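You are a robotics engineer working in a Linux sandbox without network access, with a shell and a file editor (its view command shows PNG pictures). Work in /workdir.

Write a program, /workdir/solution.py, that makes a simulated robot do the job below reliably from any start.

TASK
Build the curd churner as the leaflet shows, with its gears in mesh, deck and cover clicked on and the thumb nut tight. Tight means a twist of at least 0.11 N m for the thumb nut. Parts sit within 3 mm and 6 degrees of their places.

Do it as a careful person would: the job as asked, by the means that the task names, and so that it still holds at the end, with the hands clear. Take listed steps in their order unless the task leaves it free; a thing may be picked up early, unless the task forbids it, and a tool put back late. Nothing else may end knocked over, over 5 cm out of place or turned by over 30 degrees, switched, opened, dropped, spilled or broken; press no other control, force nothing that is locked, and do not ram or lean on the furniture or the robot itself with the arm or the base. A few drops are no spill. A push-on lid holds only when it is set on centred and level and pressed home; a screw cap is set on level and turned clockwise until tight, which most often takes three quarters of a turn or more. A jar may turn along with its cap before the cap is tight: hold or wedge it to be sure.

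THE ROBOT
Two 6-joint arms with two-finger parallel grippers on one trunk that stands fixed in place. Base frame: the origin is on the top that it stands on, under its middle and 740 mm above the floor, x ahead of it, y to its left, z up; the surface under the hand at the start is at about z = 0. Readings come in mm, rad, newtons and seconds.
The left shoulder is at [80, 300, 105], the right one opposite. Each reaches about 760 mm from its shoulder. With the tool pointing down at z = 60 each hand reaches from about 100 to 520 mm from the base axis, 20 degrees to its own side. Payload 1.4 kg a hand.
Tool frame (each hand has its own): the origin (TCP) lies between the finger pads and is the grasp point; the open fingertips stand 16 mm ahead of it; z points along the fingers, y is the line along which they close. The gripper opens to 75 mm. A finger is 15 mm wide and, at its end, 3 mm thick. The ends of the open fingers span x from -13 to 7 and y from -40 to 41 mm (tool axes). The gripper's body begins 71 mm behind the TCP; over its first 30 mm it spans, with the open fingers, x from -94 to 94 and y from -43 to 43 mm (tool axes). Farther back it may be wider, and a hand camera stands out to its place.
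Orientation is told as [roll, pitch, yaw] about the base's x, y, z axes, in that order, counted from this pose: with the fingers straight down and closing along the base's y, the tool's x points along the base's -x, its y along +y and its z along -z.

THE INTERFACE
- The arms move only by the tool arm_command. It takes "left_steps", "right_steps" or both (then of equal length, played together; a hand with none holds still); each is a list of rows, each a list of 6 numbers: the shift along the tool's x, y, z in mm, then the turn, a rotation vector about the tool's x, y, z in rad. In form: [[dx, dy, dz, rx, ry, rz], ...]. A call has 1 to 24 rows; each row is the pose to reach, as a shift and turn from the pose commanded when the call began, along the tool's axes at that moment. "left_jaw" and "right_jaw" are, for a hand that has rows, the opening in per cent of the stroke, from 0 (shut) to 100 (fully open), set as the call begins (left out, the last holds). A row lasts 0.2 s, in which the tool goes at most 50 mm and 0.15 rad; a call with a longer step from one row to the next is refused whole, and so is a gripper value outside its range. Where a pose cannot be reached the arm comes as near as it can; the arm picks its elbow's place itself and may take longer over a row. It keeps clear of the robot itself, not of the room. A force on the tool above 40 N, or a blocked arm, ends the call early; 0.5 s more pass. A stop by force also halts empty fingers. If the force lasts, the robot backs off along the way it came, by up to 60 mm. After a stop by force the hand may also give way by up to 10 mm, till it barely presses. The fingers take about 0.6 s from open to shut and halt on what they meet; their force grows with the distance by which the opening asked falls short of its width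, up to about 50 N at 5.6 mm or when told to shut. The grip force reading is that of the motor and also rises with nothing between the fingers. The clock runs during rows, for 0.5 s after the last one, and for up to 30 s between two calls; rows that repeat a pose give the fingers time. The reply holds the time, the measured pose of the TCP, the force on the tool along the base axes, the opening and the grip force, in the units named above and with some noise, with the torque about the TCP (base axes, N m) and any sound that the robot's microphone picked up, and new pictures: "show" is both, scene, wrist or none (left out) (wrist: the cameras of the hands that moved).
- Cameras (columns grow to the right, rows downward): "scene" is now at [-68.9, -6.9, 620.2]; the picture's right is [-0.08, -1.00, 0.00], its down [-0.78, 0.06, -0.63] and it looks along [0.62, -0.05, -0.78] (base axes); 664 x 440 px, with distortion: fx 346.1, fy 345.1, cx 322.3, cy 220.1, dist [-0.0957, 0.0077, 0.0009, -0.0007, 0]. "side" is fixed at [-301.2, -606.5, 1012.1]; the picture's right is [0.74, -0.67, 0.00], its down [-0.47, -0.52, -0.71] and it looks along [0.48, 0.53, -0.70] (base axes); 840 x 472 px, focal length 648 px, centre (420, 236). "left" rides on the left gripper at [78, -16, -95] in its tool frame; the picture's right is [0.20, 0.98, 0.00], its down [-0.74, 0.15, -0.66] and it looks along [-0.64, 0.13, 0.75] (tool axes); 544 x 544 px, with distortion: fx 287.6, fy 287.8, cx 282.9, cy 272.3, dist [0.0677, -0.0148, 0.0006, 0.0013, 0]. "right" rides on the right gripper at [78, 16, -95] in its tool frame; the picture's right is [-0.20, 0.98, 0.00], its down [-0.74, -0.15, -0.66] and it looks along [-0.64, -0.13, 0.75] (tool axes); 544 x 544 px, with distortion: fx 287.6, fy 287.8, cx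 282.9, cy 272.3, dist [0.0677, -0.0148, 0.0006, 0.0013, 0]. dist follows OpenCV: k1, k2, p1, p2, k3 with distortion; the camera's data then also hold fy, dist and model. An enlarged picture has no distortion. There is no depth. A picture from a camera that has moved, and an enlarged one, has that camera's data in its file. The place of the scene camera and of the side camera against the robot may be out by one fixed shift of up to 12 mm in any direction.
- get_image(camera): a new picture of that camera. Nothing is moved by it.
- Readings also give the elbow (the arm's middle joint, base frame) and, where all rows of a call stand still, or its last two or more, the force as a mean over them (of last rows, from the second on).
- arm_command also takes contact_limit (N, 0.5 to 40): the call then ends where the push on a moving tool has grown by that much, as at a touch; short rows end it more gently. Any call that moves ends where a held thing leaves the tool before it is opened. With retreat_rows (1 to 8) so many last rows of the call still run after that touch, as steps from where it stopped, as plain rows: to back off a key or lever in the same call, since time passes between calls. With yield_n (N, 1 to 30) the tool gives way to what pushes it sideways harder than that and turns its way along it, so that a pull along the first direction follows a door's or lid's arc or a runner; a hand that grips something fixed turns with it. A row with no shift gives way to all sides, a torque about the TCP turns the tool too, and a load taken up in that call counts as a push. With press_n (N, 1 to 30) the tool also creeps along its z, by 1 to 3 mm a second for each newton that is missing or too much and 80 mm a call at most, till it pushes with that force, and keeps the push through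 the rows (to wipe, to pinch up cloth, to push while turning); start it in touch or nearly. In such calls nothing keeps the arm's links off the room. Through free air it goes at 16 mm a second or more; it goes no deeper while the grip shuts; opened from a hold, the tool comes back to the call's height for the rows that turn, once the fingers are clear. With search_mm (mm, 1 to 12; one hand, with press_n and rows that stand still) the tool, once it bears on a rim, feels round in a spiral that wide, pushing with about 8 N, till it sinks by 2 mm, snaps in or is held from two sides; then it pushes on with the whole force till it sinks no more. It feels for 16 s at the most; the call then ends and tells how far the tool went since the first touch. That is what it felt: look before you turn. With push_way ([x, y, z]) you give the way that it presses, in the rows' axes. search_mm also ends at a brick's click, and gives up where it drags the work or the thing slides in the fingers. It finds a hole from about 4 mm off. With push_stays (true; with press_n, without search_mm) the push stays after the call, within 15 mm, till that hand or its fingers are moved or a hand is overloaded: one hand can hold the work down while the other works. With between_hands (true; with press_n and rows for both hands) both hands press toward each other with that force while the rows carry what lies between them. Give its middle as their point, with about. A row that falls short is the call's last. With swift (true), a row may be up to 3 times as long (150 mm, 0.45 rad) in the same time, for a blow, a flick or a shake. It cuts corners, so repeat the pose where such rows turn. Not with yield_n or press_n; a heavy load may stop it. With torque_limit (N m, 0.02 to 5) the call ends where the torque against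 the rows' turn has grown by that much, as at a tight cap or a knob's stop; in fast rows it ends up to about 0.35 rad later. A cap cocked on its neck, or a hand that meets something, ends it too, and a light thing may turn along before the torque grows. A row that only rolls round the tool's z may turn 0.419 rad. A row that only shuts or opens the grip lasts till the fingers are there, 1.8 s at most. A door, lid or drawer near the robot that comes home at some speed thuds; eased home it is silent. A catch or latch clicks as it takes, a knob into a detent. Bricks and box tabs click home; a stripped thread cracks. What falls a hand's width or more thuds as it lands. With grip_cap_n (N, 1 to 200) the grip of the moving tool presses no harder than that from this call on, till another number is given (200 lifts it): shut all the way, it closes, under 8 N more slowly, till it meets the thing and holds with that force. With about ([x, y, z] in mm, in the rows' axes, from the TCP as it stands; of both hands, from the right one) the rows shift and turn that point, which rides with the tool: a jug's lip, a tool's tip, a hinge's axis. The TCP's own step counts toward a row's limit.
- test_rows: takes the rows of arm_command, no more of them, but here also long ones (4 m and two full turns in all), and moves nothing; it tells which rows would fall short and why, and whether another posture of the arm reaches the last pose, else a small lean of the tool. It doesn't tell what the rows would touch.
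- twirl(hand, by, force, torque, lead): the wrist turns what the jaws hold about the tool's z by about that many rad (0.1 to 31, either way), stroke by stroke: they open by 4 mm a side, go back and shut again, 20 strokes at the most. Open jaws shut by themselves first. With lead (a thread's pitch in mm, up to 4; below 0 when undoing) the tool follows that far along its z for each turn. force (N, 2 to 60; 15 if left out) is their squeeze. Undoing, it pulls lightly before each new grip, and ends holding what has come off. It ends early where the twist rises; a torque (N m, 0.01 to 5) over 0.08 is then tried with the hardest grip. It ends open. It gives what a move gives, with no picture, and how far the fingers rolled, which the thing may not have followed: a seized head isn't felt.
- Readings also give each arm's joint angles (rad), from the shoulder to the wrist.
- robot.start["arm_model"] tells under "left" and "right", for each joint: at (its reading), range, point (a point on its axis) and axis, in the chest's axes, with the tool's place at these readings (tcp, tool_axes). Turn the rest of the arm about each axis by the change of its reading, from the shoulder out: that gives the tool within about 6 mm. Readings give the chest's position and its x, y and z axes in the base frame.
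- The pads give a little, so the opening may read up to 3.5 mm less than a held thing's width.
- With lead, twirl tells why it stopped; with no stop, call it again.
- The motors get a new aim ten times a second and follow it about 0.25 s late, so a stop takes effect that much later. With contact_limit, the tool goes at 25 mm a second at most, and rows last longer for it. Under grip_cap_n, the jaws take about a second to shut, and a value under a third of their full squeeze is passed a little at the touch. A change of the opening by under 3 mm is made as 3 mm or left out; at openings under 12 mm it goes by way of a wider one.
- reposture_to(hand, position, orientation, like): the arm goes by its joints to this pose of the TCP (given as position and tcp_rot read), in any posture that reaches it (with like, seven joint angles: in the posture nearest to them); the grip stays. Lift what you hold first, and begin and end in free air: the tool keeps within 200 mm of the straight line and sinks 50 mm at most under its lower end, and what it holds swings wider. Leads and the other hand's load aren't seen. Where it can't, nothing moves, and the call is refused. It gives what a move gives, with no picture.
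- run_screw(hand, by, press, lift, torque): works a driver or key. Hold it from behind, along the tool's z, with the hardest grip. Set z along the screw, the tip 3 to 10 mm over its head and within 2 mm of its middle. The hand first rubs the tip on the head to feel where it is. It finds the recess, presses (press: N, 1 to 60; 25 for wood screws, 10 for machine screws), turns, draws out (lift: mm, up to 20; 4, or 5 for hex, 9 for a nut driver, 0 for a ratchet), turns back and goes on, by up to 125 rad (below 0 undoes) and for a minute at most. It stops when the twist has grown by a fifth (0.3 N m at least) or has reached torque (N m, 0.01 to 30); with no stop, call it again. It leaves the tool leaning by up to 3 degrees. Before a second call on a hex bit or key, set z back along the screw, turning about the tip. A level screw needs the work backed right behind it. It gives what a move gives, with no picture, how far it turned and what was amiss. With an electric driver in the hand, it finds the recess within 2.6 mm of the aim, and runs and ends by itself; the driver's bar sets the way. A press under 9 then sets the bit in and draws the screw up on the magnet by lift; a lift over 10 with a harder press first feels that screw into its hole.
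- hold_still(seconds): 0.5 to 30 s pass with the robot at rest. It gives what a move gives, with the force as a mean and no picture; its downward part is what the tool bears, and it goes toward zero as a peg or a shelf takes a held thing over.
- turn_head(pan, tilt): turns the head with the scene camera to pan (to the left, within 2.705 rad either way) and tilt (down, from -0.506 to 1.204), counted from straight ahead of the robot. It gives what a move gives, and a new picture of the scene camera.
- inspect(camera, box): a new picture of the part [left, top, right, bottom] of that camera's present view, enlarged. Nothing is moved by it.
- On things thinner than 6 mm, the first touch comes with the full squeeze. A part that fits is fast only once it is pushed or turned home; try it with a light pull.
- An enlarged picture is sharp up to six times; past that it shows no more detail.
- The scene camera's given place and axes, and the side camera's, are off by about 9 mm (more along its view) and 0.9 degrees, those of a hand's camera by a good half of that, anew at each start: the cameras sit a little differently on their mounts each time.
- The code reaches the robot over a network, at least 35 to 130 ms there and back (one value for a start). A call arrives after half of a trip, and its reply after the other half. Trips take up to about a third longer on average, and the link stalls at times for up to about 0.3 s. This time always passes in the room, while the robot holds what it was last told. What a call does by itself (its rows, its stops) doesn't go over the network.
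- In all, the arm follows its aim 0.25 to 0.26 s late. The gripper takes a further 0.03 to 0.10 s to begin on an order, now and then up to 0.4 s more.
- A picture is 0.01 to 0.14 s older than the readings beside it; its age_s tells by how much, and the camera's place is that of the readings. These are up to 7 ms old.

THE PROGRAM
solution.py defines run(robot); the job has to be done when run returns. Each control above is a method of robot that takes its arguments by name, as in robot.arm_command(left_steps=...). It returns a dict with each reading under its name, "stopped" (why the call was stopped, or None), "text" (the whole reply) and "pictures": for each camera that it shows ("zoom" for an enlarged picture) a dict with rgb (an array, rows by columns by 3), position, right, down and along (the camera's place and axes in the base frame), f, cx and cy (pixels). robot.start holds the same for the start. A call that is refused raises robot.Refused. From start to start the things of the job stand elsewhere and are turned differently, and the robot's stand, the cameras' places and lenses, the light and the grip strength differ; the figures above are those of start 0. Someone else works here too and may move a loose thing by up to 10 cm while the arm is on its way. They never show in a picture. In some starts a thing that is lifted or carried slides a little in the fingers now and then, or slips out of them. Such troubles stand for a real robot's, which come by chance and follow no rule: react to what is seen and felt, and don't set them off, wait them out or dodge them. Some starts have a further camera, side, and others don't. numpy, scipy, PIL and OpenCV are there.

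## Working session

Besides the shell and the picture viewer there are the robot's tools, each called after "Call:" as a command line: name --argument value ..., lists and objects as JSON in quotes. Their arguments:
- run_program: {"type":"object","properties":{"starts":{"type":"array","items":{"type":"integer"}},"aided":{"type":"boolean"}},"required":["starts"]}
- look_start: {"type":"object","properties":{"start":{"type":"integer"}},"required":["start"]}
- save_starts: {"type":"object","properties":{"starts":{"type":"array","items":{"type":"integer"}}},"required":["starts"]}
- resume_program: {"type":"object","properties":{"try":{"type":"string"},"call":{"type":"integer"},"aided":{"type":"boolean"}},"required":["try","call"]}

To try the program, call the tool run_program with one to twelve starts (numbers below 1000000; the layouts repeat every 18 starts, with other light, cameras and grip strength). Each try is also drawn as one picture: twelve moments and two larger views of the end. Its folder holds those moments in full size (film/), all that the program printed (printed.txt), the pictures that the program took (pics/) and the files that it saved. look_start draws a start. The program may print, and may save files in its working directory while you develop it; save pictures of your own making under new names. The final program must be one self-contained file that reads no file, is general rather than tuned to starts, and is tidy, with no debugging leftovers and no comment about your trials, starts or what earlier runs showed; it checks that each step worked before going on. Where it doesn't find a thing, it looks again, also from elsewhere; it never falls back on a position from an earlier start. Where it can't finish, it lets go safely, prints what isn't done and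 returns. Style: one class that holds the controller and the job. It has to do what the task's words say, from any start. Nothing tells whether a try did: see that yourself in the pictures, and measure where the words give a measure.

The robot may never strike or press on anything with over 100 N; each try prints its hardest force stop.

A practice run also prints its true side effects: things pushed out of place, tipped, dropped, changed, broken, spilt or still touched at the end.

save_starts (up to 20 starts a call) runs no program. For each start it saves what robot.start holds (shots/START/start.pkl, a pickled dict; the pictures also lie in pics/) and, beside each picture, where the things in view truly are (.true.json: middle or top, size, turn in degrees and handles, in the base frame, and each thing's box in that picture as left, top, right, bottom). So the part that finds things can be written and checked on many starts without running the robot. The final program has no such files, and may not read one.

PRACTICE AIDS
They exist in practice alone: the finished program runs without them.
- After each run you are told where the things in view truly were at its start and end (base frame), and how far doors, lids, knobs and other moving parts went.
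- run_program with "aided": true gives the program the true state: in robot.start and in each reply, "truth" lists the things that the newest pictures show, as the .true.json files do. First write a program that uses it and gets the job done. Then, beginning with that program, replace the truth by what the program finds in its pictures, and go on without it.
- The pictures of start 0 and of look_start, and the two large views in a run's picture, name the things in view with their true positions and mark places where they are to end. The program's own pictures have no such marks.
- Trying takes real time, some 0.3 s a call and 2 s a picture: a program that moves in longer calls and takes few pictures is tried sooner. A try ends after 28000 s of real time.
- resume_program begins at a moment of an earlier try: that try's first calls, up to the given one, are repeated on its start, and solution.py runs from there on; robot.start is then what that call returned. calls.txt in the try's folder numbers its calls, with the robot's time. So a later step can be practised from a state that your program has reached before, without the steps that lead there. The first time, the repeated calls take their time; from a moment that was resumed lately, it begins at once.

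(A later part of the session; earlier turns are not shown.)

```bash
cd /workdir && sed -n 420,900p job.py
```

```text
        thing.pose = tool @ frame(-pinch[1] * Y) @ spin(np.cross(axis, unit(axis * [1, 0, 1])), pinch) @ arm.grip
        across, axis = tool[:3, 1], thing.pose[:3, 2]
        site = frame(carry(thing.pose, arm.pinch), np.c_[np.cross(across, axis), across, axis])
        expected, blinds, fits = thing.pose, self.blinds(thing), []
        for reach, slide, angles in ((6, 2, np.linspace(-0.12, 0.12, 5)), (18, 8, np.linspace(-0.48, 0.48, 13))):
            thing.pose = expected
            loosen(thing, [slide, 0.25, slide], [0.5, 2 * slide, 5], site)
            view = self.hand_view(arm, thing, margin=reach / 150)
            poses = [site @ spin(Y * angle) @ inverse(site) @ expected for angle in angles]
            seen = matches(view, thing, poses, reach, blinds, 0.6)[:slide // 2]
            fits.append((place_thing(view, thing, seen, FINE, blinds), thing.pose, thing.doubt))
            if fits[-1][0] > 0.52:
                break
        (share, thing.pose, thing.doubt), thing.info = max(fits, key=lambda fit: fit[0]), None
        self.record([arm], [view], None, (), [thing], blinds)  # dev
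        self.show([view], [thing], 'grip', offset(inverse(tool) @ thing.pose, arm.grip) * [1, 1, 1, 57, 57, 57], blinds)  # dev
        if share < 0.35:
            thing.pose, arm.chances = expected, 0
            raise Trouble('the %s is not seen in the hand' % thing.kind.name)
        arm.grip = inverse(tool) @ thing.pose
        return thing

    def look(self, arms, thing, parts=(), reach=8):
        """Measure a resting thing, made of the given parts, and what the first hand holds; learn the arms' errors."""
        held = [self.check_grip(arms[0])] if arms[0].held else []
        blinds, flat = self.blinds(thing, *parts), tilt_of(thing.pose) < 0.03 and thing.pose[2, 3] < BOARD_TOP + 3
        before = thing.pose = levelled(thing.pose, ground(self.board, thing.pose[:3, 3])) if flat else thing.pose
        loosen(thing, [2, 2, 0.1 if flat else 1.5], [0.05, 0.05, 3] if flat else 5, frame(middle(thing)))
        turned = [spin(Z * angle, middle(thing)) for angle in (0, -0.06, 0.06)]
        scene = self.scene_view([thing, *held])
        share = place_thing(scene, thing, [before], FINE[3:], blinds)
        if share < 0.65:
            seen = matches(scene, thing, [pose @ before for pose in turned], reach, blinds)
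            share = place_thing(scene, thing, [thing.pose, *seen], FINE[2:], blinds)
        if share < 0.4 or agreement(scene, thing, blinds)[1] < 25:
            thing.pose, share = before, 0
        views, fixed = [self.hand_view(arm, thing, self.hand_rig(arm)) for arm in arms], body(thing.kind, thing.pose)
        rigs, covered = [view.rig for view in views], any(part.kind is DECK for part in held)
        for view in views[covered:]:
            seen = matches(view, fixed, [pose @ fixed.pose for pose in turned], reach, blinds, 0.8)
            place_camera(view, fixed, [fixed.pose, *seen[:2]], FINE[2:], blinds)
        for part in held:
            if covered:
                outside = [Record(**{**vars(view), 'rig': rig_at(view.rig.pose)}) for view in [scene, *views[1:]]]
                seen = loosen(body(part.kind, part.pose), 3, 1)
                settle(outside, [seen], (5, 4, 3, *FINE[:5]), self.blinds(part))
                rigs[0].pose = seen.pose @ inverse(part.pose) @ rigs[0].guess
            part.info, part.rides = np.linalg.inv(part.doubt), rigs[0]
            part.guess, part.pose = part.pose, rigs[0].pose @ inverse(rigs[0].guess) @ part.pose
        views += [scene] if held or share else []
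        settle(views, [thing, *held], FINE[2:], blinds)
        if thing.kind.aliases:
            resolve_aliases(views, thing, FINE[3:], blinds)
        self.record(arms, views, thing, parts, held, blinds)  # dev
        self.show(views, [thing, *held], 'look', np.r_[offset(rigs[0].pose, rigs[0].guess) * [1, 1, 1, 57, 57, 57], offset(thing.pose, before)[[0, 1, 2, 5]] * [1, 1, 1, 57]], blinds)  # dev
        for part in (thing, *held):
            part.info = part.rides = None
        if support(views, thing, blinds) < 0.38:
            raise Trouble('the %s is not where it was' % thing.kind.name)
        for arm, rig in zip(arms, rigs):
            learn(arm, rig.slopes, offset(rig.pose, rig.guess), rig.doubt)
        for part in held:
            arms[0].grip = inverse(self.tool(arms[0])) @ part.pose

    def look_at_jar(self, arm):
        whole, other = body(self.casing(), self.jar.pose), self.other(arm)
        parts = [self.jar] + [step.part for step in self.steps if step.part and step.clicks]
        self.look([arm] + [other] * other.watching, whole, parts)
        self.place_jar(whole.pose)

    def check_seat(self, arm, step):
        """Measure how a step's part sits on the churner, with the other hand watching.

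        Returns how high it is above its seat, or None if it is not seen there."""
        self.look_at_jar(arm)
        seated, blinds = body(step.kind, self.jar.pose @ step.seat), self.blinds(step.part)
        views = [self.hand_view(each, seated, margin=0.08) for each in (arm, self.other(arm))]
        views.append(self.scene_view([seated]))
        turns = np.linspace(-step.stray, step.stray, 2 * int(step.stray / 0.06) + 1)
        guesses = sorted((body(step.kind, seated.pose @ spin(Z * angle)) for angle in turns),
                         key=lambda guess: -support(views, guess, blinds))[:3]
        guesses += [body(step.kind, raised(seated.pose, gate.height)) for gate in step.gates]
        for guess in guesses:
            settle(views, [loosen(guess, [0.3, 0.3, 2], [0.3, 0.3, 3])], FINE, blinds)
        shares = [support(views, guess, blinds) for guess in guesses]
        best = inverse(seated.pose) @ guesses[np.argmax(shares)].pose
        self.show(views, [guesses[np.argmax(shares)]], 'seat', np.r_[offset(best, frame()) * [1, 1, 1, 57, 57, 57], np.array(shares) * 100], blinds)  # dev
        if max(shares) < 0.35:
            return None
        step.seat = step.seat @ spin(Z * yaw_of(best))
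        self.place_jar(self.jar.pose)
        return best[2, 3]

    # Planning

    def seats(self, step):
        """The poses that a part may have in its seat, and what speaks against each."""
        yaws, costs = step.yaws, np.zeros(len(step.yaws))
        if step.kind is SMALL_GEAR:
            beater = next(other for other in self.steps if other.place[:2] == step.place[:2])
            costs = 30 * np.abs(wrapped(yaws - yaw_of(beater.seat), np.pi / 2))
        if step.kind is CRANK:
            yaws = yaws + wrapped(yaw_of(self.big_gear().seat), np.pi / 3)
        return np.array([self.jar.pose @ frame(step.place, turn(Z * yaw)) for yaw in yaws]), costs

    def big_gear(self):
        return next(step for step in self.steps if step.kind is BIG_GEAR)

    def restings(self, thing):
        """Poses in which a thing may be let go on the board, the more upright the better, and their costs."""
        spots = carry(self.board.pose, [(x, y, 0) for x in range(-320, 321, 20) for y in range(-100, 101, 20)])
        others, tilt, goals, costs = self.obstacles(thing), tilt_of(thing.pose), [], []
        room = np.minimum(gaps(spots + 8 * Z, others), gaps(spots + 50 * Z, others) - 20)
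        leans = [(lean, 8 * lean) for lean in np.radians(np.arange(0, thing.kind.drop + 1, 15))]
        if tilt > 2.3:
            leans.append((tilt - 1.3, 20))
        if 0.8 < tilt < 2.6:
            leans.append((tilt, 40))
        for arm in self.arms:
            ways = (arm.points[0] - spots) * [1, 1, 0]
            worth = 150 / np.clip(room, 1, 90) + ((np.linalg.norm(ways, axis=1) - 280) / 110) ** 2
            for _ in range(3):
                best = worth.argmin()
                for lean, cost in leans:
                    poses = resting_poses(thing, spots[best], lean)
                    averted = (1 - poses[:, :3, 2] @ unit(ways[best])) * (lean > 0.8)
                    crowded = np.array([gaps(carry(pose, thing.kind.hull[::7]), others).min() < 8 for pose in poses])
                    goals.append(poses[~crowded])
                    costs.append((cost + worth[best] + 12 * averted)[~crowded])
                worth[np.linalg.norm(spots - spots[best], axis=1) < 70] = 1e3
        return np.concatenate(goals), np.concatenate(costs)

    def best_carry(self, thing, grips, goals, costs, lift, last):
        """The best arm and grip to carry a thing to one of some goals, if there is any; the last plan is favoured."""
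        others, picks, plans = self.obstacles(thing), thing.pose @ grips.poses, []
        for arm in self.arms:
            picking = burden(arm, picks, grips.widths + 16, others, [thing, self.board], grips.costs)
            if last:
                likeness = (picks[:, :3, :3] * last.tool[:3, :3]).sum((1, 2))
                picking += 2 * np.sqrt(np.maximum(3 - likeness, 0)) + 8 * (arm is not last.arm)
            slope, down = (goals[:, 2, :3] @ grips.poses[:, :3, axis].T for axis in (1, 2))
            goal, grip = np.nonzero(np.isfinite(picking) & (np.abs(slope) < 0.2) & (down < -0.45))
            places = goals[goal] @ grips.poses[grip]
            total = picking[grip] + costs[goal] + strain(arm, raised(places, lift))
            total = burden(arm, places, grips.widths[grip] + 8, others, [self.board], total)
            if np.isfinite(total).any():
                grip = grip[total.argmin()]
                plans.append(Record(cost=total.min(), arm=arm, thing=thing, grip=grips.poses[grip], tool=picks[grip],
                                    width=grips.widths[grip], pinch=grips.pinches[grip]))
        return min(plans, key=lambda plan: plan.cost, default=None)

    def plan(self, things, step, last=None):
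        """The best way to carry one of some things into its seat; failing that, to where it can be taken better."""
        for final in (True, False):
            plans = [self.best_carry(thing, grips_of(thing, True), *self.seats(step), step.over, last) if final else
                     self.best_carry(thing, grips_of(thing, False), *self.restings(thing), 30, last)
                     for thing in things if not final or tilt_of(thing.pose) < 0.8]
            if any(plans):
                return Record(**vars(min(filter(None, plans), key=lambda plan: plan.cost)), final=final)
        raise Trouble('there is no way to take the %s' % step.kind.name)

    def best_goal(self, arm, goals, costs, lift):
        """Of some poses for the held thing, the one that suits the arm best."""
        tools = goals @ inverse(arm.grip)
        costs = burden(arm, tools, np.full(len(tools), arm.width + 8), self.obstacles(arm.held), [self.board],
                       costs + strain(arm, raised(tools, lift)))
        if not np.isfinite(costs).any():
            arm.chances = 0
            raise Trouble('the %s cannot be put in place as it is held' % arm.held.kind.name)
        return goals[costs.argmin()]

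    # Handling the parts

    def fetch(self, step):
        """Take up a part for a step. Returns the arm that holds it."""
        plan = self.plan([thing for thing in self.loose if thing.kind is step.kind], step)
        thing, self.heard = plan.thing, ''
        for _ in range(3):
            self.note('STEP', step.kind.name, plan.arm.hand, plan.final, plan.cost, plan.width, np.degrees(tilt_of(plan.grip @ spin(X * np.pi))))  # dev
            last, other = plan, self.other(plan.arm)
            if not other.watching or other.side * (thing.pose[1, 3] - self.jar.pose[1, 3]) > -40:
                self.park(other)
            self.travel(plan.arm, above(plan.tool, thing), plan.width + 16)
            self.look([plan.arm], thing)
            plan = self.plan([thing], step, last)
            if plan.arm is last.arm and plan.width == last.width and np.linalg.norm(offset(plan.tool, last.tool)[3:]) < 0.4:
                break
        else:
            raise Trouble('no grip on the %s settles' % thing.kind.name)
        arm = plan.arm
        self.glide(arm, above(plan.tool, thing))
        self.glide(arm, raised(plan.tool, 4))
        self.look([arm], thing)
        tool = min((thing.pose @ alias @ plan.grip for alias in [frame(), *thing.kind.aliases]),
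                   key=lambda tool: np.linalg.norm(offset(tool, plan.tool)[3:]))
        pinch = carry(inverse(plan.grip), plan.pinch)
        self.home_in(arm, tool, pinch, (0.8, 0.8, 0.8, 0.02, 0.02, 0.03))
        self.jaws(arm, 0)
        self.note('gripped', arm.opening, plan.width)  # dev
        if abs(arm.opening + 1.5 - plan.width) > 3.5:
            raise Trouble('the fingers have missed the %s' % thing.kind.name)
        arm.held, arm.grip, arm.width = thing, inverse(self.tool(arm)) @ thing.pose, plan.width
        arm.pinch, arm.chances = carry(inverse(thing.pose) @ tool, pinch), 2 * plan.final
        self.glide(arm, raised(self.tool(arm), 20))
        self.check_grip(arm)
        return arm

    def release(self, arm, thing, opening):
        arm.held = None
        self.drive(arm, [arm.joints + arm.sag] * 4, opening=opening)
        self.glide(arm, above(self.tool(arm), thing))

    def set_down(self, arm):
        """Put the held thing on a free spot of the board, as upright as the arm can."""
        thing = arm.held
        thing.pose = self.tool(arm) @ arm.grip
        goal = self.best_goal(arm, *self.restings(thing), 30)
        self.note('SETDOWN', goal[:3, 3], np.degrees(tilt_of(goal)))  # dev
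        self.park(self.other(arm))
        self.travel(arm, raised(goal, 25) @ inverse(arm.grip))
        self.glide(arm, raised(goal, 4) @ inverse(arm.grip))
        self.glide(arm, raised(goal, -2.5) @ inverse(arm.grip), 2, free=False)
        thing.pose = goal
        self.release(arm, thing, arm.width + 16)
        if tilt_of(goal) > 0.1:
            self.take_stock()

    def offered(self, arm, step, height, mouth=(0, 0, 0), aside=0.0, tilt=0.0, yaw=0.0):
        """The tool's pose that holds a part over its seat: shifted and tilted toward the arm, and turned."""
        part = raised(self.jar.pose @ step.seat, height)
        centre = carry(part, mouth)
        inward = unit((arm.points[0] - centre) * [1, 1, 0])
        return (frame(aside * inward) @ spin(tilt * np.cross(Z, inward), centre) @ spin(yaw * Z, centre) @ part
                @ inverse(arm.grip))

    def height(self, arm, step):
        """How high the held part is over its seat."""
        self.note('off', offset(self.tool(arm) @ arm.grip, self.jar.pose @ step.seat) * [1, 1, 1, 57, 57, 57])  # dev
        return (self.tool(arm) @ arm.grip)[2, 3] - (self.jar.pose @ step.seat)[2, 3]

    def line_up(self, arm, step, gate):
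        """Bring the held part just over a gate, by looking and correcting."""
        def goal():
            height = gate.height + 2.5 + gate.radius * gate.tilt
            return self.offered(arm, step, height, gate.mouth, gate.aside, gate.tilt)

        self.glide(arm, raised(goal(), 1), 5)
        for _ in range(3):
            self.look_at_jar(arm)
            mouth = carry(arm.grip, gate.mouth)
            miss = np.linalg.norm((carry(goal(), mouth) - carry(self.tool(arm), mouth))[:2])
            self.home_in(arm, goal(), mouth)
            self.height(arm, step)  # dev
            if miss < 3:
                break

    def feel(self, arm, step, gate, rows):
        """Lead the held part at a gate. A row is its height over the gate, its shift toward the arm, the shares of
        the gate's tilt and twist, and the forces downward and away from the arm."""
        tools = [self.offered(arm, step, max(gate.height + height, -0.5), gate.mouth, aside, tilt * gate.tilt,
                              twist * gate.twist) for height, aside, tilt, twist, _, _ in rows]
        mouth = carry(self.tool(arm) @ arm.grip, gate.mouth)
        outward = unit((mouth - arm.points[0]) * [1, 1, 0])
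        pushes = [lead_for_push(arm, arm.joints, mouth, away * outward - down * Z) for *_, down, away in rows]
        self.follow(arm, readings_for(arm, np.array(tools), arm.joints), False, np.array(pushes))

    def enter(self, arm, step, gate):
        """Lower the held part through a gate under a light push."""
        dip, parts = gate.radius * gate.tilt, np.linspace(0.2, 1, 5)
        rows = [(height, gate.aside, 1, 0, down, 0) for height, down in ((dip + 1, 0), (dip - 0.5, 0), (-1, 0.5), (-2, 1))]
        if gate.tilt:
            rows += [(-2 - part, gate.aside - (gate.aside + 3) * part, 1, 0, 2, 1.5 * part) for part in (*parts, 1)]
            rows += [(-3 - 2 * part, 1.5 * part - 3, 1 - part, 0, 2 + 2 * part, 1.5 - 0.75 * part) for part in parts]
        else:
            rows.append((-3.5, 0, 0, 0, 1.5, 0))
        self.feel(arm, step, gate, rows + [(-5, 0, 0, 0, 2, 0)])
        if gate.twist and self.height(arm, step) > gate.height - 2.5:
            self.feel(arm, step, gate, [(-5, 0, 0, part, 2, 0) for part in (0.5, 1, 0.5, 0, -0.5, -1, -0.5, 0)])

    def push_home(self, arm, step):
        """Press the held part into its seat; one that clicks, ever harder till it does. Returns whether it is home."""
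        self.glide(arm, self.offered(arm, step, -1), 2.5, free=False)
        for force in (23, 28, 33) if step.clicks else (3,):
            self.press(arm, force, (self.tool(arm) @ arm.grip)[:3, 3])
            if step.clicks and 'snap' in self.heard:
                return True
            if self.height(arm, step) > 2 + step.clicks:
                return False
        return not step.clicks

    def insert(self, arm, step):
        """Bring the held part into its seat; a click or the depth that it reaches tells that it is there."""
        step.seat = inverse(self.jar.pose) @ self.best_goal(arm, *self.seats(step), step.over)
        self.travel(arm, self.offered(arm, step, step.over + 4))
        self.watch(self.other(arm))
        if step.over > step.gates[0].height + 15:
            self.look_at_jar(arm)
            self.glide(arm, self.offered(arm, step, step.over))
        gates, last = step.gates, step.gates[-1].height
        for _ in range(5 + len(gates)):
            self.snap()  # dev
            self.line_up(arm, step, gates[0])
            self.enter(arm, step, gates[0])
            through = self.height(arm, step) < max(last - 3, last / 2) or step.clicks and len(gates) == 1
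            if through and self.push_home(arm, step):
                return
            gates = [gate for gate in step.gates if gate.height < self.height(arm, step) + 3] or step.gates[-1:]
        raise Trouble('the %s does not go in' % step.kind.name)

    def mount(self, step, part):
        """Count a part as being in its seat."""
        step.part, part.pose = part, self.jar.pose @ step.seat
        self.loose = [thing for thing in self.loose if thing is not part]

    def advance(self, step):
        """Carry a step's part once: into its seat, or to where it can be taken better."""
        arm = next((arm for arm in self.arms if arm.held), None) or self.fetch(step)
        if not arm.chances:
            return self.set_down(arm)
        arm.chances -= 1
        self.insert(arm, step)
        self.mount(step, arm.held)
        if step.kind is NUT:
            arm.held = None
            return self.tighten(arm, step)
        if step.kind is CRANK:
            step.seat = frame(step.place)
            self.glide(arm, self.offered(arm, step, 0), 3, free=False)
        self.release(arm, step.part, arm.width + 8)
        if (self.check_seat(arm, step) or 0) > 2.5 and not step.clicks:
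            step.part = None
            raise Trouble('the %s sits too high' % step.kind.name)
        if step.kind is COVER:
            self.check_seat(arm, self.big_gear())

    def holds_on_nut(self, arm, step):
        """The poses in which an arm can hold the nut on its post, in clockwise order."""
        centre = carry(self.jar.pose @ step.seat, 8 * Z)
        way = centre - arm.points[0]
        tools = np.array([pointing(centre, np.arctan2(way[1], way[0]) + yaw, 0.46) @ frame(Z * (6 - TIP))
                          for yaw in np.linspace(1.3, -1.3, 41)])
        return tools[np.isfinite(strain(arm, tools))]

    def wind(self, arm, tool, centre, angles, **options):
        """Turn the nut clockwise from a pose of the tool, pressing on it so that the jar stays.

        Returns whether the turn was stopped, and the twist at its end."""
        tools = np.array([spin(-Z * angle, centre) @ tool for angle in angles])
        path = readings_for(arm, tools[:max(1, np.isfinite(strain(arm, tools)).cumprod().sum())], arm.joints)
        pushes = np.array([11 * lead_for_push(arm, joints, centre) for joints in path])
        return self.follow(arm, path, False, pushes, **options), self.reply[arm.hand + '_wrist_torque'][2]

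    def stroke(self, arm, step):
        """Grip the nut and run it down as far as the wrist goes; where it resists, twist it. Returns if it is tight."""
        tool, centre = self.tool(arm), carry(self.jar.pose @ step.seat, 8 * Z)
        self.follow(arm, [arm.joints] * 4, False, np.outer([0, 0, 6, 11], lead_for_push(arm, arm.joints, centre)),
                    opening=0)
        if abs(arm.opening - 24.6) > 1.5:
            raise Trouble('the fingers have missed the thumb nut')
        stopped, twist = self.wind(arm, tool, centre, np.arange(1, 22) * 0.125, torque_limit=0.15)
        turns = wrapped(yaw_of(tool @ inverse(self.tool(arm))) - 1) / (2 * np.pi) + 1 / (2 * np.pi)
        step.seat[2, 3] = max(step.seat[2, 3] - turns, step.place[2] - THREAD)
        self.note('stroke', turns, step.seat[2, 3], stopped, twist, self.tool(arm)[2, 3], arm.opening)  # dev
        if stopped or twist > 0.2:
            tool = self.tool(arm)
            for count in range(1, 9):
                twist = self.wind(arm, tool, centre, 0.03 * (count + np.array([-0.5, 0, 0, 0])))[1]
                self.note('twist', twist)  # dev
                if twist > TIGHT or count > 1 and twist < 0.17:
                    break
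        return twist > TIGHT

    def tighten(self, arm, step):
        """Turn the nut, which is between the fingers, stroke by stroke till it is tight."""
        for count in range(34):
            self.tight = self.stroke(arm, step)
            if self.tight:
                self.drive(arm, [arm.joints + arm.sag] * 2)
                self.release(arm, step.part, 38)
                return self.check_nut(arm, step)
            tools = self.holds_on_nut(arm, step)
            nearest = np.linalg.norm(tools - self.tool(arm), axis=(1, 2)).argmin()
            tools = tools[np.linspace(nearest, 0, nearest // 4 + 2).round().astype(int)]
            self.follow(arm, [arm.joints, *readings_for(arm, tools, arm.joints)], opening=38, swift=True)
            if count % 5 == 1:
                self.check_nut(arm, step)
                self.glide(arm, self.holds_on_nut(arm, step)[0])
        raise Trouble('the thumb nut does not get tight')

    def check_nut(self, arm, step):
        """See how far the nut has come down its post."""
        step.seat[2, 3] += self.check_seat(arm, step) or 0
        if self.tight and step.seat[2, 3] > step.place[2] - THREAD + 2:
            self.tight = False
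            raise Trouble('the thumb nut is stuck above its seat')

    def return_to_nut(self, step):
        arm = max(self.arms, key=lambda arm: len(self.holds_on_nut(arm, step)))
        self.travel(arm, above(self.holds_on_nut(arm, step)[0], step.part), 38)
        self.watch(self.other(arm))
        self.check_nut(arm, step)
        self.glide(arm, self.holds_on_nut(arm, step)[0])
        self.tighten(arm, step)

    # The job

    def take_stock(self, step=None):
        """Find the churner and the loose parts anew; the part of the given step may have stayed on the churner."""
        self.jar, self.loose = None, [arm.held for arm in self.arms if arm.held]
        for arm in self.arms:
            self.park(arm)
            if arm.held:
                arm.held.pose = self.tool(arm) @ arm.grip
        self.survey(self.panorama(), True)
        if step and step.seat is not None and self.jar and any(kind is step.kind for kind in self.missing()):
            for arm in self.arms:
                self.watch(arm)
            height = self.check_seat(self.arms[0], step)
            if height is not None:
                self.loose.append(body(step.kind, raised(self.jar.pose @ step.seat, height)))
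                if height < 2 and not step.clicks:
                    self.mount(step, self.loose[-1])
        self.search()

    def recover(self, step):
        """Let go of what is no longer carried, and see where everything is."""
        for arm in self.arms:
            if arm.held and step.clicks and 'snap' in self.heard:
                self.mount(step, arm.held)
                arm.held = None
            if not arm.held or arm.opening < arm.width - 5:
                arm.held = None
                self.jaws(arm, arm.opening + 14)
        self.take_stock(step)

    def carry_out(self, step):
        """Work at a step till it is done, picking up again after each trouble."""
        troubled = False
        for _ in range(9):
            try:
                if troubled:
                    self.recover(step)
                    troubled = False
                self.snap()  # dev
                if not step.part:
                    self.advance(step)
                elif step.kind is NUT and not self.tight:
                    self.return_to_nut(step)
                if step.part and (step.kind is not NUT or self.tight):
                    return
            except Trouble as trouble:
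                print('Trying again: %s.' % trouble)
                self.note('TROUBLE', str(trouble)[:110])  # dev
                self.quota(step)  # dev
                troubled = True
        raise Trouble('the %s could not be fitted' % step.kind.name)

    def clear_away(self):
        """Put down what is held, and take the hands away."""
        for arm in self.arms:
            try:
                if arm.held and arm.opening > arm.width - 5:
                    self.set_down(arm)
                else:
                    arm.held = None
                    self.jaws(arm, arm.opening + 14)
                self.park(arm)
            except Trouble as trouble:
                print('The %s hand stays where it is: %s.' % (arm.hand, trouble))

    def build(self):
        try:
            if self.board is None:  # dev
                self.get_ready()
            for step in self.steps:
                self.carry_out(step)
            print('The churner is built and its thumb nut is tight.')
        except Trouble as trouble:
            undone = [step.kind.name for step in self.steps if not step.part] + ['tightening the nut'] * (not self.tight)
            print('Giving up: %s. Not done: %s.' % (trouble, ', '.join(undone)))
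        self.clear_away()
```

```bash
cd /workdir && cat plan.py shapes.py harness.py lg.sh lo.sh
```

```text
from find import *

DOWN = np.diag([-1.0, 1.0, -1.0])
FINE_LEANS = np.radians([-40, -30, -20, -10, 0, 5, 10, 15, 20, 25, 32, 40])


def pointing(place, yaw=0.0, lean=0.0):
    """A tool pose with the fingers down, leaning away from the camera's side, then turned about the vertical."""
    return frame(place, turn(Z * yaw) @ turn(-Y * lean) @ DOWN)


def raised(pose, height):
    return frame(Z * height) @ pose


def tilt_of(pose):
    return np.arccos(np.clip(pose[2, 2], -1, 1))


def yaw_of(pose):
    return np.arctan2(pose[1, 0] - pose[0, 1], pose[0, 0] + pose[1, 1])


def wrapped(angle, period=2 * np.pi):
    return (angle + period / 2) % period - period / 2


def eased(arm, tool):
    """The same place of the tool, leaning outward as far as the wrist's pitch needs."""
    across = unit(np.cross(tool[:3, 3] - arm.points[0], Z))
    for _ in range(6):
        pitch = readings_for(arm, tool, arm.joints)[3]
        excess = 0.1 if np.isnan(pitch) else pitch - (arm.limits[1, 3] - 0.09)
        if excess < 0.005:
            break
        tool = spin(0.7 * excess * across, tool[:3, 3]) @ tool
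    return tool


def finger_balls(opening):
    """Balls (x, y, z, radius) that fill the fingers, in the tool's frame."""
    balls = []
    for z in (14.2, 9, 3, -4, -12, -22, -34, -47):
        near, far, inner, outer = (np.interp(z, FINGER[:, 0], column) for column in FINGER[:, 1:].T)
        radius = (outer - inner) / 2
        balls += [(x, side * (opening / 2 + inner + radius), z, radius)
                  for x in np.linspace(far + radius, near - radius, 4) for side in (1, -1)]
    return np.array(balls)


def hand_balls(arm, opening):
    balls = [(x, y, -72, 24) for x in (-76, -40, -4) for y in (-28, 0, 28)]
    balls += [(-44, 0, -120, 50), (-44, 0, -180, 50), (35, 0, -115, 30), (*arm.mount[:3, 3] + [4, 0, -4], 30)]
    return np.r_[balls, finger_balls(opening)]


def gaps(points, things):
    """How far each point is from the nearest of the things."""
    least = np.full(points.shape[:-1], 200.0)
    for thing in things:
        x, y, z = np.moveaxis(carry(inverse(thing.pose), points), -1, 0)
        for at_x, at_y, half_x, half_y, corner, low, high, wall in thing.kind.blocks:
            along, across = np.abs(x - at_x) - half_x + corner, np.abs(y - at_y) - half_y + corner
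            flat = np.hypot(np.maximum(along, 0), np.maximum(across, 0)) + np.minimum(np.maximum(along, across), 0)
            flat = np.abs(flat - corner + wall / 2) - wall / 2 if wall else flat - corner
            tall = np.maximum(low - z, z - high)
            gap = np.hypot(np.maximum(flat, 0), np.maximum(tall, 0)) + np.minimum(np.maximum(flat, tall), 0)
            least = np.minimum(least, gap)
    return least


def clearance(tools, balls, things):
    """For each pose of the tool, the least gap between its balls and the things."""
    centres = balls[:, :3] @ tools[:, :3, :3].transpose(0, 2, 1) + tools[:, None, :3, 3]
    return (gaps(centres, things) - balls[:, 3]).min(1)


def grips_of(thing, fine):
    """The ways to hold a thing from above: the tool's poses in its frame, the width and the point held, and a cost.

    The fine ones are those with which it can be put into its seat."""
    rows, level = [], np.arctan2(thing.pose[2, 1], thing.pose[2, 0])
    for rank, (x, width, low, high) in enumerate([*thing.kind.grips, *(() if fine else thing.kind.rough)]):
        for lean in FINE_LEANS if fine else np.radians(np.arange(-180, 180, 6)):
            dip, half, along = 5.5 * abs(np.sin(lean)), min(high - low, 22) / 2, np.cos(lean)
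            for depth in {np.clip((half - dip) / max(abs(along), 0.5), 3, most) for most in (11, 6)} if fine else (3, 7):
                height = max(high - half, low + dip + depth * along) if along > -0.5 else high - half
                pinch = np.array([x, 0, min(height, high - 1)])
                cost = 2 * rank + 0.1 * (half - depth) + 1.5 * fine * lean ** 2
                for yaw in level + np.arange(24) * np.pi / 12:
                    pose = pointing(pinch, yaw, lean) @ frame(Z * (depth - TIP))
                    slope, down = thing.pose[2, :3] @ pose[:3, 1:3]
                    if down < -0.45 and abs(slope) < (0.5 if fine else 0.1):
                        rows.append((pose, width, pinch, cost + 3 * (1 + down) + 5 * slope ** 2))
    poses, widths, pinches, costs = (np.array([row[column] for row in rows]) for column in range(4))
    poses = poses.reshape(-1, 4, 4)
    for width in np.unique(widths):
        pinching = clearance(poses, finger_balls(width + 1), [body(thing.kind, frame())]) < 0
        costs[pinching & (widths == width)] = np.inf
    return Record(poses=poses, widths=widths, pinches=pinches, costs=costs)


def resting_poses(thing, spot, lean):
    """Poses of a thing tipped to a lean from the upright, turned in all ways, that touch the board at a spot."""
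    tilt, hull, poses = tilt_of(thing.pose), thing.kind.hull, []
    headings = [thing.pose[:3, 2] * [1, 1, 0] + 1e-6 * X] if tilt < 2.9 else [X, Y, -X, -Y]
    for heading in headings:
        axes = turn(unit(np.cross(Z, heading)) * (lean - tilt)) @ thing.pose[:3, :3]
        points = hull @ axes.T
        foot = np.r_[(points.min(0) + points.max(0))[:2] / 2, points[:, 2].min()]
        poses += [frame(spot, yaw) @ frame(-foot, axes) for yaw in tipped(Z, *range(0, 360, 20))]
    return np.array(poses)


def strain(arm, tools):
    """A cost for how near these poses bring the arm to its limits; infinite where it can't take them."""
    joints = readings_for(arm, tools, arm.joints)
    room = np.minimum(joints - arm.limits[0], arm.limits[1] - joints)
    reach = np.linalg.norm(tools[..., :2, 3] - arm.points[0, :2], axis=-1)
    cost = (25 * (np.maximum(0.25 - room, 0) ** 2).sum(-1) + 0.1 * joints[..., 5] ** 2 + 0.5 * np.cos(joints[..., 4]) ** 2
            + (np.maximum(reach - 330, 0) / 130) ** 2 + (np.maximum(200 - reach, 0) / 70) ** 2)
    return np.where((room > 0.1).all(-1), cost, np.inf)


def burden(arm, tools, openings, things, close, so_far):
    """Add to some costs the strain of these poses and their nearness to things; the close ones may be nearer."""
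    cost = so_far + strain(arm, tools)
    for opening in np.unique(openings):
        chosen, balls = np.flatnonzero(np.isfinite(cost) & (openings == opening)), hand_balls(arm, opening)
        gap = 3 * clearance(tools[chosen], balls, close) + 3
        gap[gap > 2] = np.minimum(gap[gap > 2], clearance(tools[chosen[gap > 2]], balls, things))
        cost[chosen] += np.where(gap > 2, 12 / np.clip(gap, 1, 15), np.inf)
    return cost


def above(tool, thing):
    """The tool raised till its fingertips are well clear of a thing."""
    top = carry(thing.pose, thing.kind.hull)[:, 2].max()
    return raised(tool, max(20, top + 16 - carry(tool, fingers(40).points)[:, 2].min()))
from kin import *

BOARD_TOP = 9.0
PINS = [(-20.2, 18.0), (-20.2, -18.0)]
POST = (14.0, 0.0)
PEGS = [(-205.1, -85.2), (-130.2, -85.2)]
TIP = 15.4
FINGER = np.array([(-55, 7, -66, 3, 23), (-43.3, 6.97, -56.3, 2.52, 20.14), (-27, 6.9, -42.3, 1.64, 13.33),
                   (-12.2, 6.68, -28.9, 0.73, 7.3), (-3.3, 6.39, -21, 0.18, 5.89), (3.6, 6.44, -15.3, 0, 4.62),
                   (13.9, 6.32, -6, 0, 2.87), (15.3, 6.04, -4.2, 0, 2.41)])


def slab(x0, x1, half, heights):
    return [np.array([[x1, half, z], [x0, half, z], [x0, -half, z], [x1, -half, z]], float) for z in heights]


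def square(profile):
    return lathe([(half * 2 ** 0.5, z) for half, z in profile], n=4, phase=np.pi / 4)


def block(half, low, high, corner=None, at=(0, 0), wall=0.0):
    """An upright prism that the hands keep clear of; a round one unless a corner radius is given."""
    half = np.ones(2) * half
    return [*at, *half, half.min() if corner is None else corner, low, high, wall]


def kind(name, shape, blocks, **traits):
    """What is known of a kind of thing. Angles are in degrees.

    colour, patch, mark: its colour, how large a patch of it may look (mm2), and the middle of that patch;
    looks: in how many turns it is sought standing, and after what turn it looks the same;
    tilts, lying, fallen: how it may lean on the board's edge, how it may lie, and how else after a fall;
    aliases: poses that are easily mistaken for its own; drop: from what tilt it rights itself when let go;
    grips, rough: where it may be held, as x, width, lowest and highest z; the rough ones only to turn it over."""
    usual = dict(name=name, shape=shape, blocks=np.array(blocks), hull=shape.points, tilts=(), lying=(), fallen=(),
                 aliases=(), drop=0, grips=(), rough=())
    return Record(**{**usual, **traits})


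def tipped(axis, *angles):
    return [turn(axis * np.radians(angle)) for angle in angles]


def beater_blades():
    side = np.array([(2, 4.6), (13, 4.6), (15.1, 5.5), (16, 7.6), (16, 28.2), (15.6, 29.2), (14.7, 30.1), (2, 36.3)])
    faces = [np.c_[side[:, 0], np.full(len(side), y), side[:, 1]] for y in (1, -1)]
    return [[face @ turn(Z * quarter * np.pi / 2).T for face in faces] for quarter in range(4)]


def obstacle(*blocks):
    return Record(blocks=np.array(blocks), shape=None)


BOARD = kind('board', mesh([slab(-380, 380, 150, (-BOARD_TOP, 0))]),
             [block((380, 150), -50, 0, 0), block(2000, -50, -BOARD_TOP, 0)])
PEG = kind('peg', mesh([lathe([(3, 0), (3, 14)], n=16)]), [block(3, 0, 14)])
BACKDROP = obstacle(block((400, 50), 0, 350, 0, (0, 50)))
STOCK = obstacle(*(block(200, -BOARD_TOP, 90, 0, (600 * side, 370)) for side in (1, -1)))
FOOT = obstacle(block(48, 0, 150), block((42, 112), 0, 20, 0))
UNKNOWN = obstacle(block((380, 180), 0, 135, 0))
TRUNK = obstacle(block(56, 0, 45), block(46, 0, 110), block(38, 110, 220, at=(-12, 0)),
                 block(45, 220, 700, at=(-40, 0)))
JAR = kind('jar',
           mesh([[rounded(53.5, 49.4, 23.3, z) for z in (0, 6.2)]]
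                + [lathe([(2.9, 8), (2.9, 19.9), (1.8, 21.5)], n=16, at=pin) for pin in PINS],
                [[rounded(49.9, 45.8, 19.7, 6.25)], [rounded(51, 47, 21, 70.2)], [rounded(48.6, 44.6, 18.6, 70.2)]]),
           [block((53.5, 49.4), 0, 8, 23), block((51, 47), 0, 70, 21, wall=2.4)],
           colour='teal', patch=(600, 4e4), mark=(0, 0, 6), looks=(48, 360))
BEATER = kind('beater',
              mesh([lathe([(7.55, 0), (7.55, 17.6), (5, 18.6)], n=24), lathe([(4.1, 18.6), (4.1, 67)], n=24),
                    square([(2.85, 67), (2.85, 81.5), (1.36, 84)]), *beater_blades()]),
              [block(7.55, 0, 18), block((16, 1), 4.6, 33), block((1, 16), 4.6, 33), block(4.1, 0, 84)],
              colour='white', patch=(130, 3000), mark=(0, 0, 28), looks=(6, 90), grips=[(0, 8.2, 42, 67)],
              rough=[(0, 8.2, 56, 68), (0, 24.5, 8, 28)],
              lying=[turn(Y * np.pi / 2) @ roll for roll in tipped(Z, 0, 45)])
DECK = kind('deck',
            mesh([[rounded(53.9 - inset, 49.9 - inset, 23.8 - inset, z)
                   for inset, z in ((0, 0), (0, 30.15), (2.8, 30.15), (2.8, 10.5))],
                  lathe([(3.9, 10.5), (3.9, 56), (2.95, 56.8), (2.95, 66)], n=24, at=POST),
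                  *([ring(4.3, 10.5, at=pin)] for pin in PINS)]),
            [block((54, 50), 0, 10.6, 24), block((54, 50), 0, 30.3, 24, wall=2.7), block(4, 0, 66.5, at=POST)],
            colour='teal', patch=(3000, 4e4), mark=(0, 0, 15), looks=(48, 360), grips=[(POST[0], 7.9, 30, 57)],
            drop=45)
SMALL_GEAR = kind('small gear',
                  mesh([[teeth(12, [(9.8, 1.58), (12, 1.4), (14, 0.54)], z) for z in (0, 8)],
                        lathe([(7.5, 8), (7.5, 17)]), square([(3.05, 17)])]),
                  [block(14, 0, 8), block(7.5, 0, 17)], colour='yellow', patch=(80, 2200),
                  mark=(0, 0, 8), looks=(9, 90), tilts=(20, 36), grips=[(0, 15, 9, 17)],
                  rough=[(0, 27.5, 0, 8)], fallen=tipped(Y, 90, 126, 180), drop=45,
                  aliases=[frame(axes=axes) for axes in tipped(Z, -30, 30)])
BIG_GEAR = kind('big gear',
                mesh([[teeth(26, [(23.8, 1.59), (26, 1.39), (28, 0.53)], z) for z in (0, 8)],
                      lathe([(8.9, 8), (8.9, 34.45)]), lathe([(7.7, 34.45), (7.7, 45.2)], n=6, phase=np.pi / 6),
                      [ring(4.15, 45.2)]]),
                [block(28, 0, 8), block(9, 0, 45.3)], colour='orange', patch=(700, 6000),
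                mark=(0, 0, 10), looks=(10, 1800 / 26), tilts=(11, 19), grips=[(0, 18, 16, 34)],
                rough=[(0, 55.5, 0, 8)], fallen=tipped(Y, 119, 180), drop=45,
                aliases=[spin(Z * teeth * np.pi / 13) for teeth in range(-6, 7) if teeth])
COVER = kind('cover',
             mesh([lathe([(14.5, 7.6), (14.5, 18), (9.55, 18), (9.55, 7.6)], at=POST)],
                  [[rounded(54.2, 50.2, 24.1, z) for z in (4.4, 7.6)]]),
             [block((54, 50), 0, 7.6, 24), block(14.5, 0, 18, at=POST)], colour='teal', patch=(400, 4e4),
             hull=np.r_[rounded(51, 47, 21, 0), rounded(54, 50, 24, 7.6), ring(14.5, 18, at=POST)],
             mark=(*POST, 14), looks=(48, 360), grips=[(POST[0], 29, 8.8, 18)], drop=45)
CRANK = kind('crank',
             mesh([lathe([(12, 0), (12, 10.8)]), [ring(7.94, 10.8, 6, phase=np.pi / 6)], slab(10, 48, 5.9, (0, 5.8)),
                   lathe([(9, 0), (9, 6.9), (6.4, 9.3), (6.6, 11.3), (9.3, 15.4), (9.3, 26.2), (8.3, 28.1),
                          (5.9, 28.9)], at=(52.1, 0))]),
             [block(12, 0, 10.8), block((26, 6), 0, 5.8, 0, (26, 0)), block(9.3, 0, 29, at=(52.1, 0))],
             colour='orange', patch=(150, 1400), mark=(52.1, 0, 16), looks=(48, 360), tilts=(12,),
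             lying=tipped(X, 90, -90), fallen=[turn(X * np.pi) @ turn(Y * 0.31)],
             grips=[(0, 24, 1.5, 10.8), (52.1, 18.6, 13, 27)], drop=30)
NUT = kind('thumb nut', mesh([lathe([(13, 0), (13, 12.6), (11, 14.6)]), [ring(4.3, 0)[::-1]]]), [block(13, 0, 14.6)],
           colour='teal', patch=(250, 1600), mark=(0, 0, 8), looks=(1, 0), tilts=(20, 36),
           lying=tipped(Y, 90), aliases=[spin(X * np.pi, Z * 7.3)], grips=[(0, 26, 3, 13)], drop=45)


def fingers(opening, rows=FINGER[1:]):
    """The two fingers in the tool's frame."""
    rings = [np.array([[near, opening / 2 + inner, z], [near, opening / 2 + outer, z],
                       [far, opening / 2 + outer, z], [far, opening / 2 + inner, z]])
             for z, near, far, inner, outer in rows]
    return mesh([rings, [(corners * [1, -1, 1])[::-1] for corners in rings]], crease=-2)


def tube(start, end, radius):
    """A round rod between two points."""
    along = unit(end - start)
    across = unit(np.cross(along, X if abs(along[0]) < 0.9 else Y))
    pose = frame(start, np.c_[across, np.cross(along, across), along])
    return [carry(pose, points) for points in lathe([(radius, 0), (radius, np.linalg.norm(end - start))], n=10)]


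HOUSING = mesh([slab(-94, 15, 48, (-90, -54)), tube(np.array([-44, 0, -200.0]), np.array([-44, 0, -90.0]), 42)])
BRACKET = mesh([slab(0, 60, 22, (-135, -100)), slab(58, 98, 36, (-120, -76))])


def limbs(arm):
    """An arm's links, roughly, in the base frame."""
    tool, points, _ = chain(arm, arm.joints)
    stations = [points[0] * [1, 1, 0], points[0] + 75 * Z, *points[1:4], carry(tool, arm.wrist)]
    return mesh([tube(start - 25 * unit(end - start), end + 25 * unit(end - start), 48)
                 for start, end in zip(stations, stations[1:])])
# dev harness: logging, overlays, state snapshots
import time,pickle,traceback
from job import *
from geo import draw
cv2.setNumThreads(1)
np.set_printoptions(precision=1,suppress=True,linewidth=200)
class Spy:
    def __init__(s,robot): s.rb=robot; s.start=robot.start; s.Refused=robot.Refused; s.n=0
    def __getattr__(s,name):
        f=getattr(s.rb,name)
        def g(**k):
            s.n+=1; return f(**k)
        return g
def fmt(a):
    if isinstance(a,(float,np.floating)): return '%.2f'%a
    if isinstance(a,(np.ndarray,list,tuple)) and np.asarray(a).dtype.kind in 'fiub': return '['+' '.join('%.1f'%x for x in np.ravel(a))+']'
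    return str(a)
import shapes,glob,os
KINDS={k:v for k,v in vars(shapes).items() if isinstance(v,Record)}
RECORD=False; QUOTA=3
class P(pickle.Pickler):
    def persistent_id(s,o):
        if isinstance(o,Spy): return 'robot'
        if isinstance(o,Record):
            for k,v in KINDS.items():
                if v is o: return k
class Dev(Churner):
    def snap(s):
        d=dict(vars(s)); d['lenses']={k:dict(v,rgb=np.zeros((*v['rgb'].shape[:2],0),np.uint8)) for k,v in s.lenses.items()}; d['reply']={k:v for k,v in s.reply.items() if k!='pictures'}
        P(open('state%04d.pkl'%s.robot.n,'wb')).dump(d); s.note('SNAP')
    def record(s,arms,views,thing,parts,held,blinds):
        pk=lambda v:Record(png=cv2.imencode('.png',np.asarray(v.rgb).astype(np.uint8))[1],f=v.f,centre=v.centre,pose=v.rig.pose)
        nm=lambda b:(b.kind.name if hasattr(b,'kind') else b.shape,b.pose)
        if RECORD: P(open('r%03d.pkl'%(s.k+1),'wb')).dump(Record(arms=[Record(**{**vars(a),'held':None}) for a in arms],views=[pk(v) for v in views],thing=thing and nm(thing),parts=[nm(p) for p in parts],held=[nm(p) for p in held],blinds=[nm(b) for b in blinds]))
    def truth(s,name):
        r=s.robot.get_image(camera='scene'); return ' '.join('%s %d,%d,%d y%d t%d'%(name,*t['centre'],t['yaw'],t['tilt']) for t in r.get('truth',[]) if name in t['name'])
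    k=0
    def quota(s,step):
        step.n=getattr(step,'n',0)+1
        if step.n>=QUOTA: raise RuntimeError('quota')
    def note(s,*a): open('log.txt','a').write('#%d t%.0f '%(s.robot.n,s.reply['t'])+' '.join(fmt(x) for x in a)+'\n')
    def show(s,views,bodies,tag,info,blinds=()):
        s.k+=1; o=[]; ims=[]
        for v in views:
            v.rgb=np.asarray(v.rgb).astype(np.uint8); o.append(','.join('%.0f/%d'%tuple(np.array(agreement(v,b,blinds))*[100,1]) for b in bodies)); im=draw(v,bodies,blinds,sp=5)
            ims.append(np.pad(im,((0,max(0,544-im.shape[0])),(0,0),(0,0)))[:544])
        cv2.imwrite('o%03d_%s.jpg'%(s.k,tag),np.hstack(ims),[1,92]); s.note('o%03d'%s.k,tag,bodies[0].kind.name,*o,info)
def go(robot,body=lambda s:s.build(),run=None,call=None):
    spy=Spy(robot); t=time.time()
    if run is None: s=Dev(spy)
    else:
        u=pickle.Unpickler(open(glob.glob('/workdir/runs/%s*/state%04d.pkl'%(run,call))[0],'rb')); u.persistent_load=lambda k:spy if k=='robot' else KINDS[k]
        s=Dev.__new__(Dev); vars(s).update(u.load()); spy.n=call
    try: body(s)
    except Exception: s.note(traceback.format_exc()[-700:]); print(traceback.format_exc()[-150:])
    print('calls',s.robot.n,'real %.0f'%(time.time()-t))
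def renew(s):
    old=s.steps; s.steps=[Record(**{**vars(n),'part':o.part}) for n,o in zip(leaflet(),s.steps)]
    for t in s.things(): t.shape=t.kind.shape
#!/bin/bash
# lg.sh RUN [regex]
cat /workdir/runs/$1*/log.txt | sed 's/-0\.0/0/g; s/ 0\.0/ 0/g; s/\[0\.0/[0/g' | grep -E "${2:-.}" | cut -c1-${3:-150}
#!/bin/bash
# compact sequence of offsets: lo.sh RUN [from-regex]
/workdir/lg.sh $1 '^#' 200 | uniq | awk "/${2:-.}/,0" | awk '{if ($3=="off") printf "%s,%s,%s ",substr($4,2),$5,$6; else if ($3=="STEP") printf "\n%s %s %s %s: ",$1,$4,$5,$6; else if ($3=="press") printf "P%s ",$4; else if ($3=="heard:") printf "%s ",$4; else if ($4=="look") printf "L "}' | cut -c1-${3:-900}; echo
```

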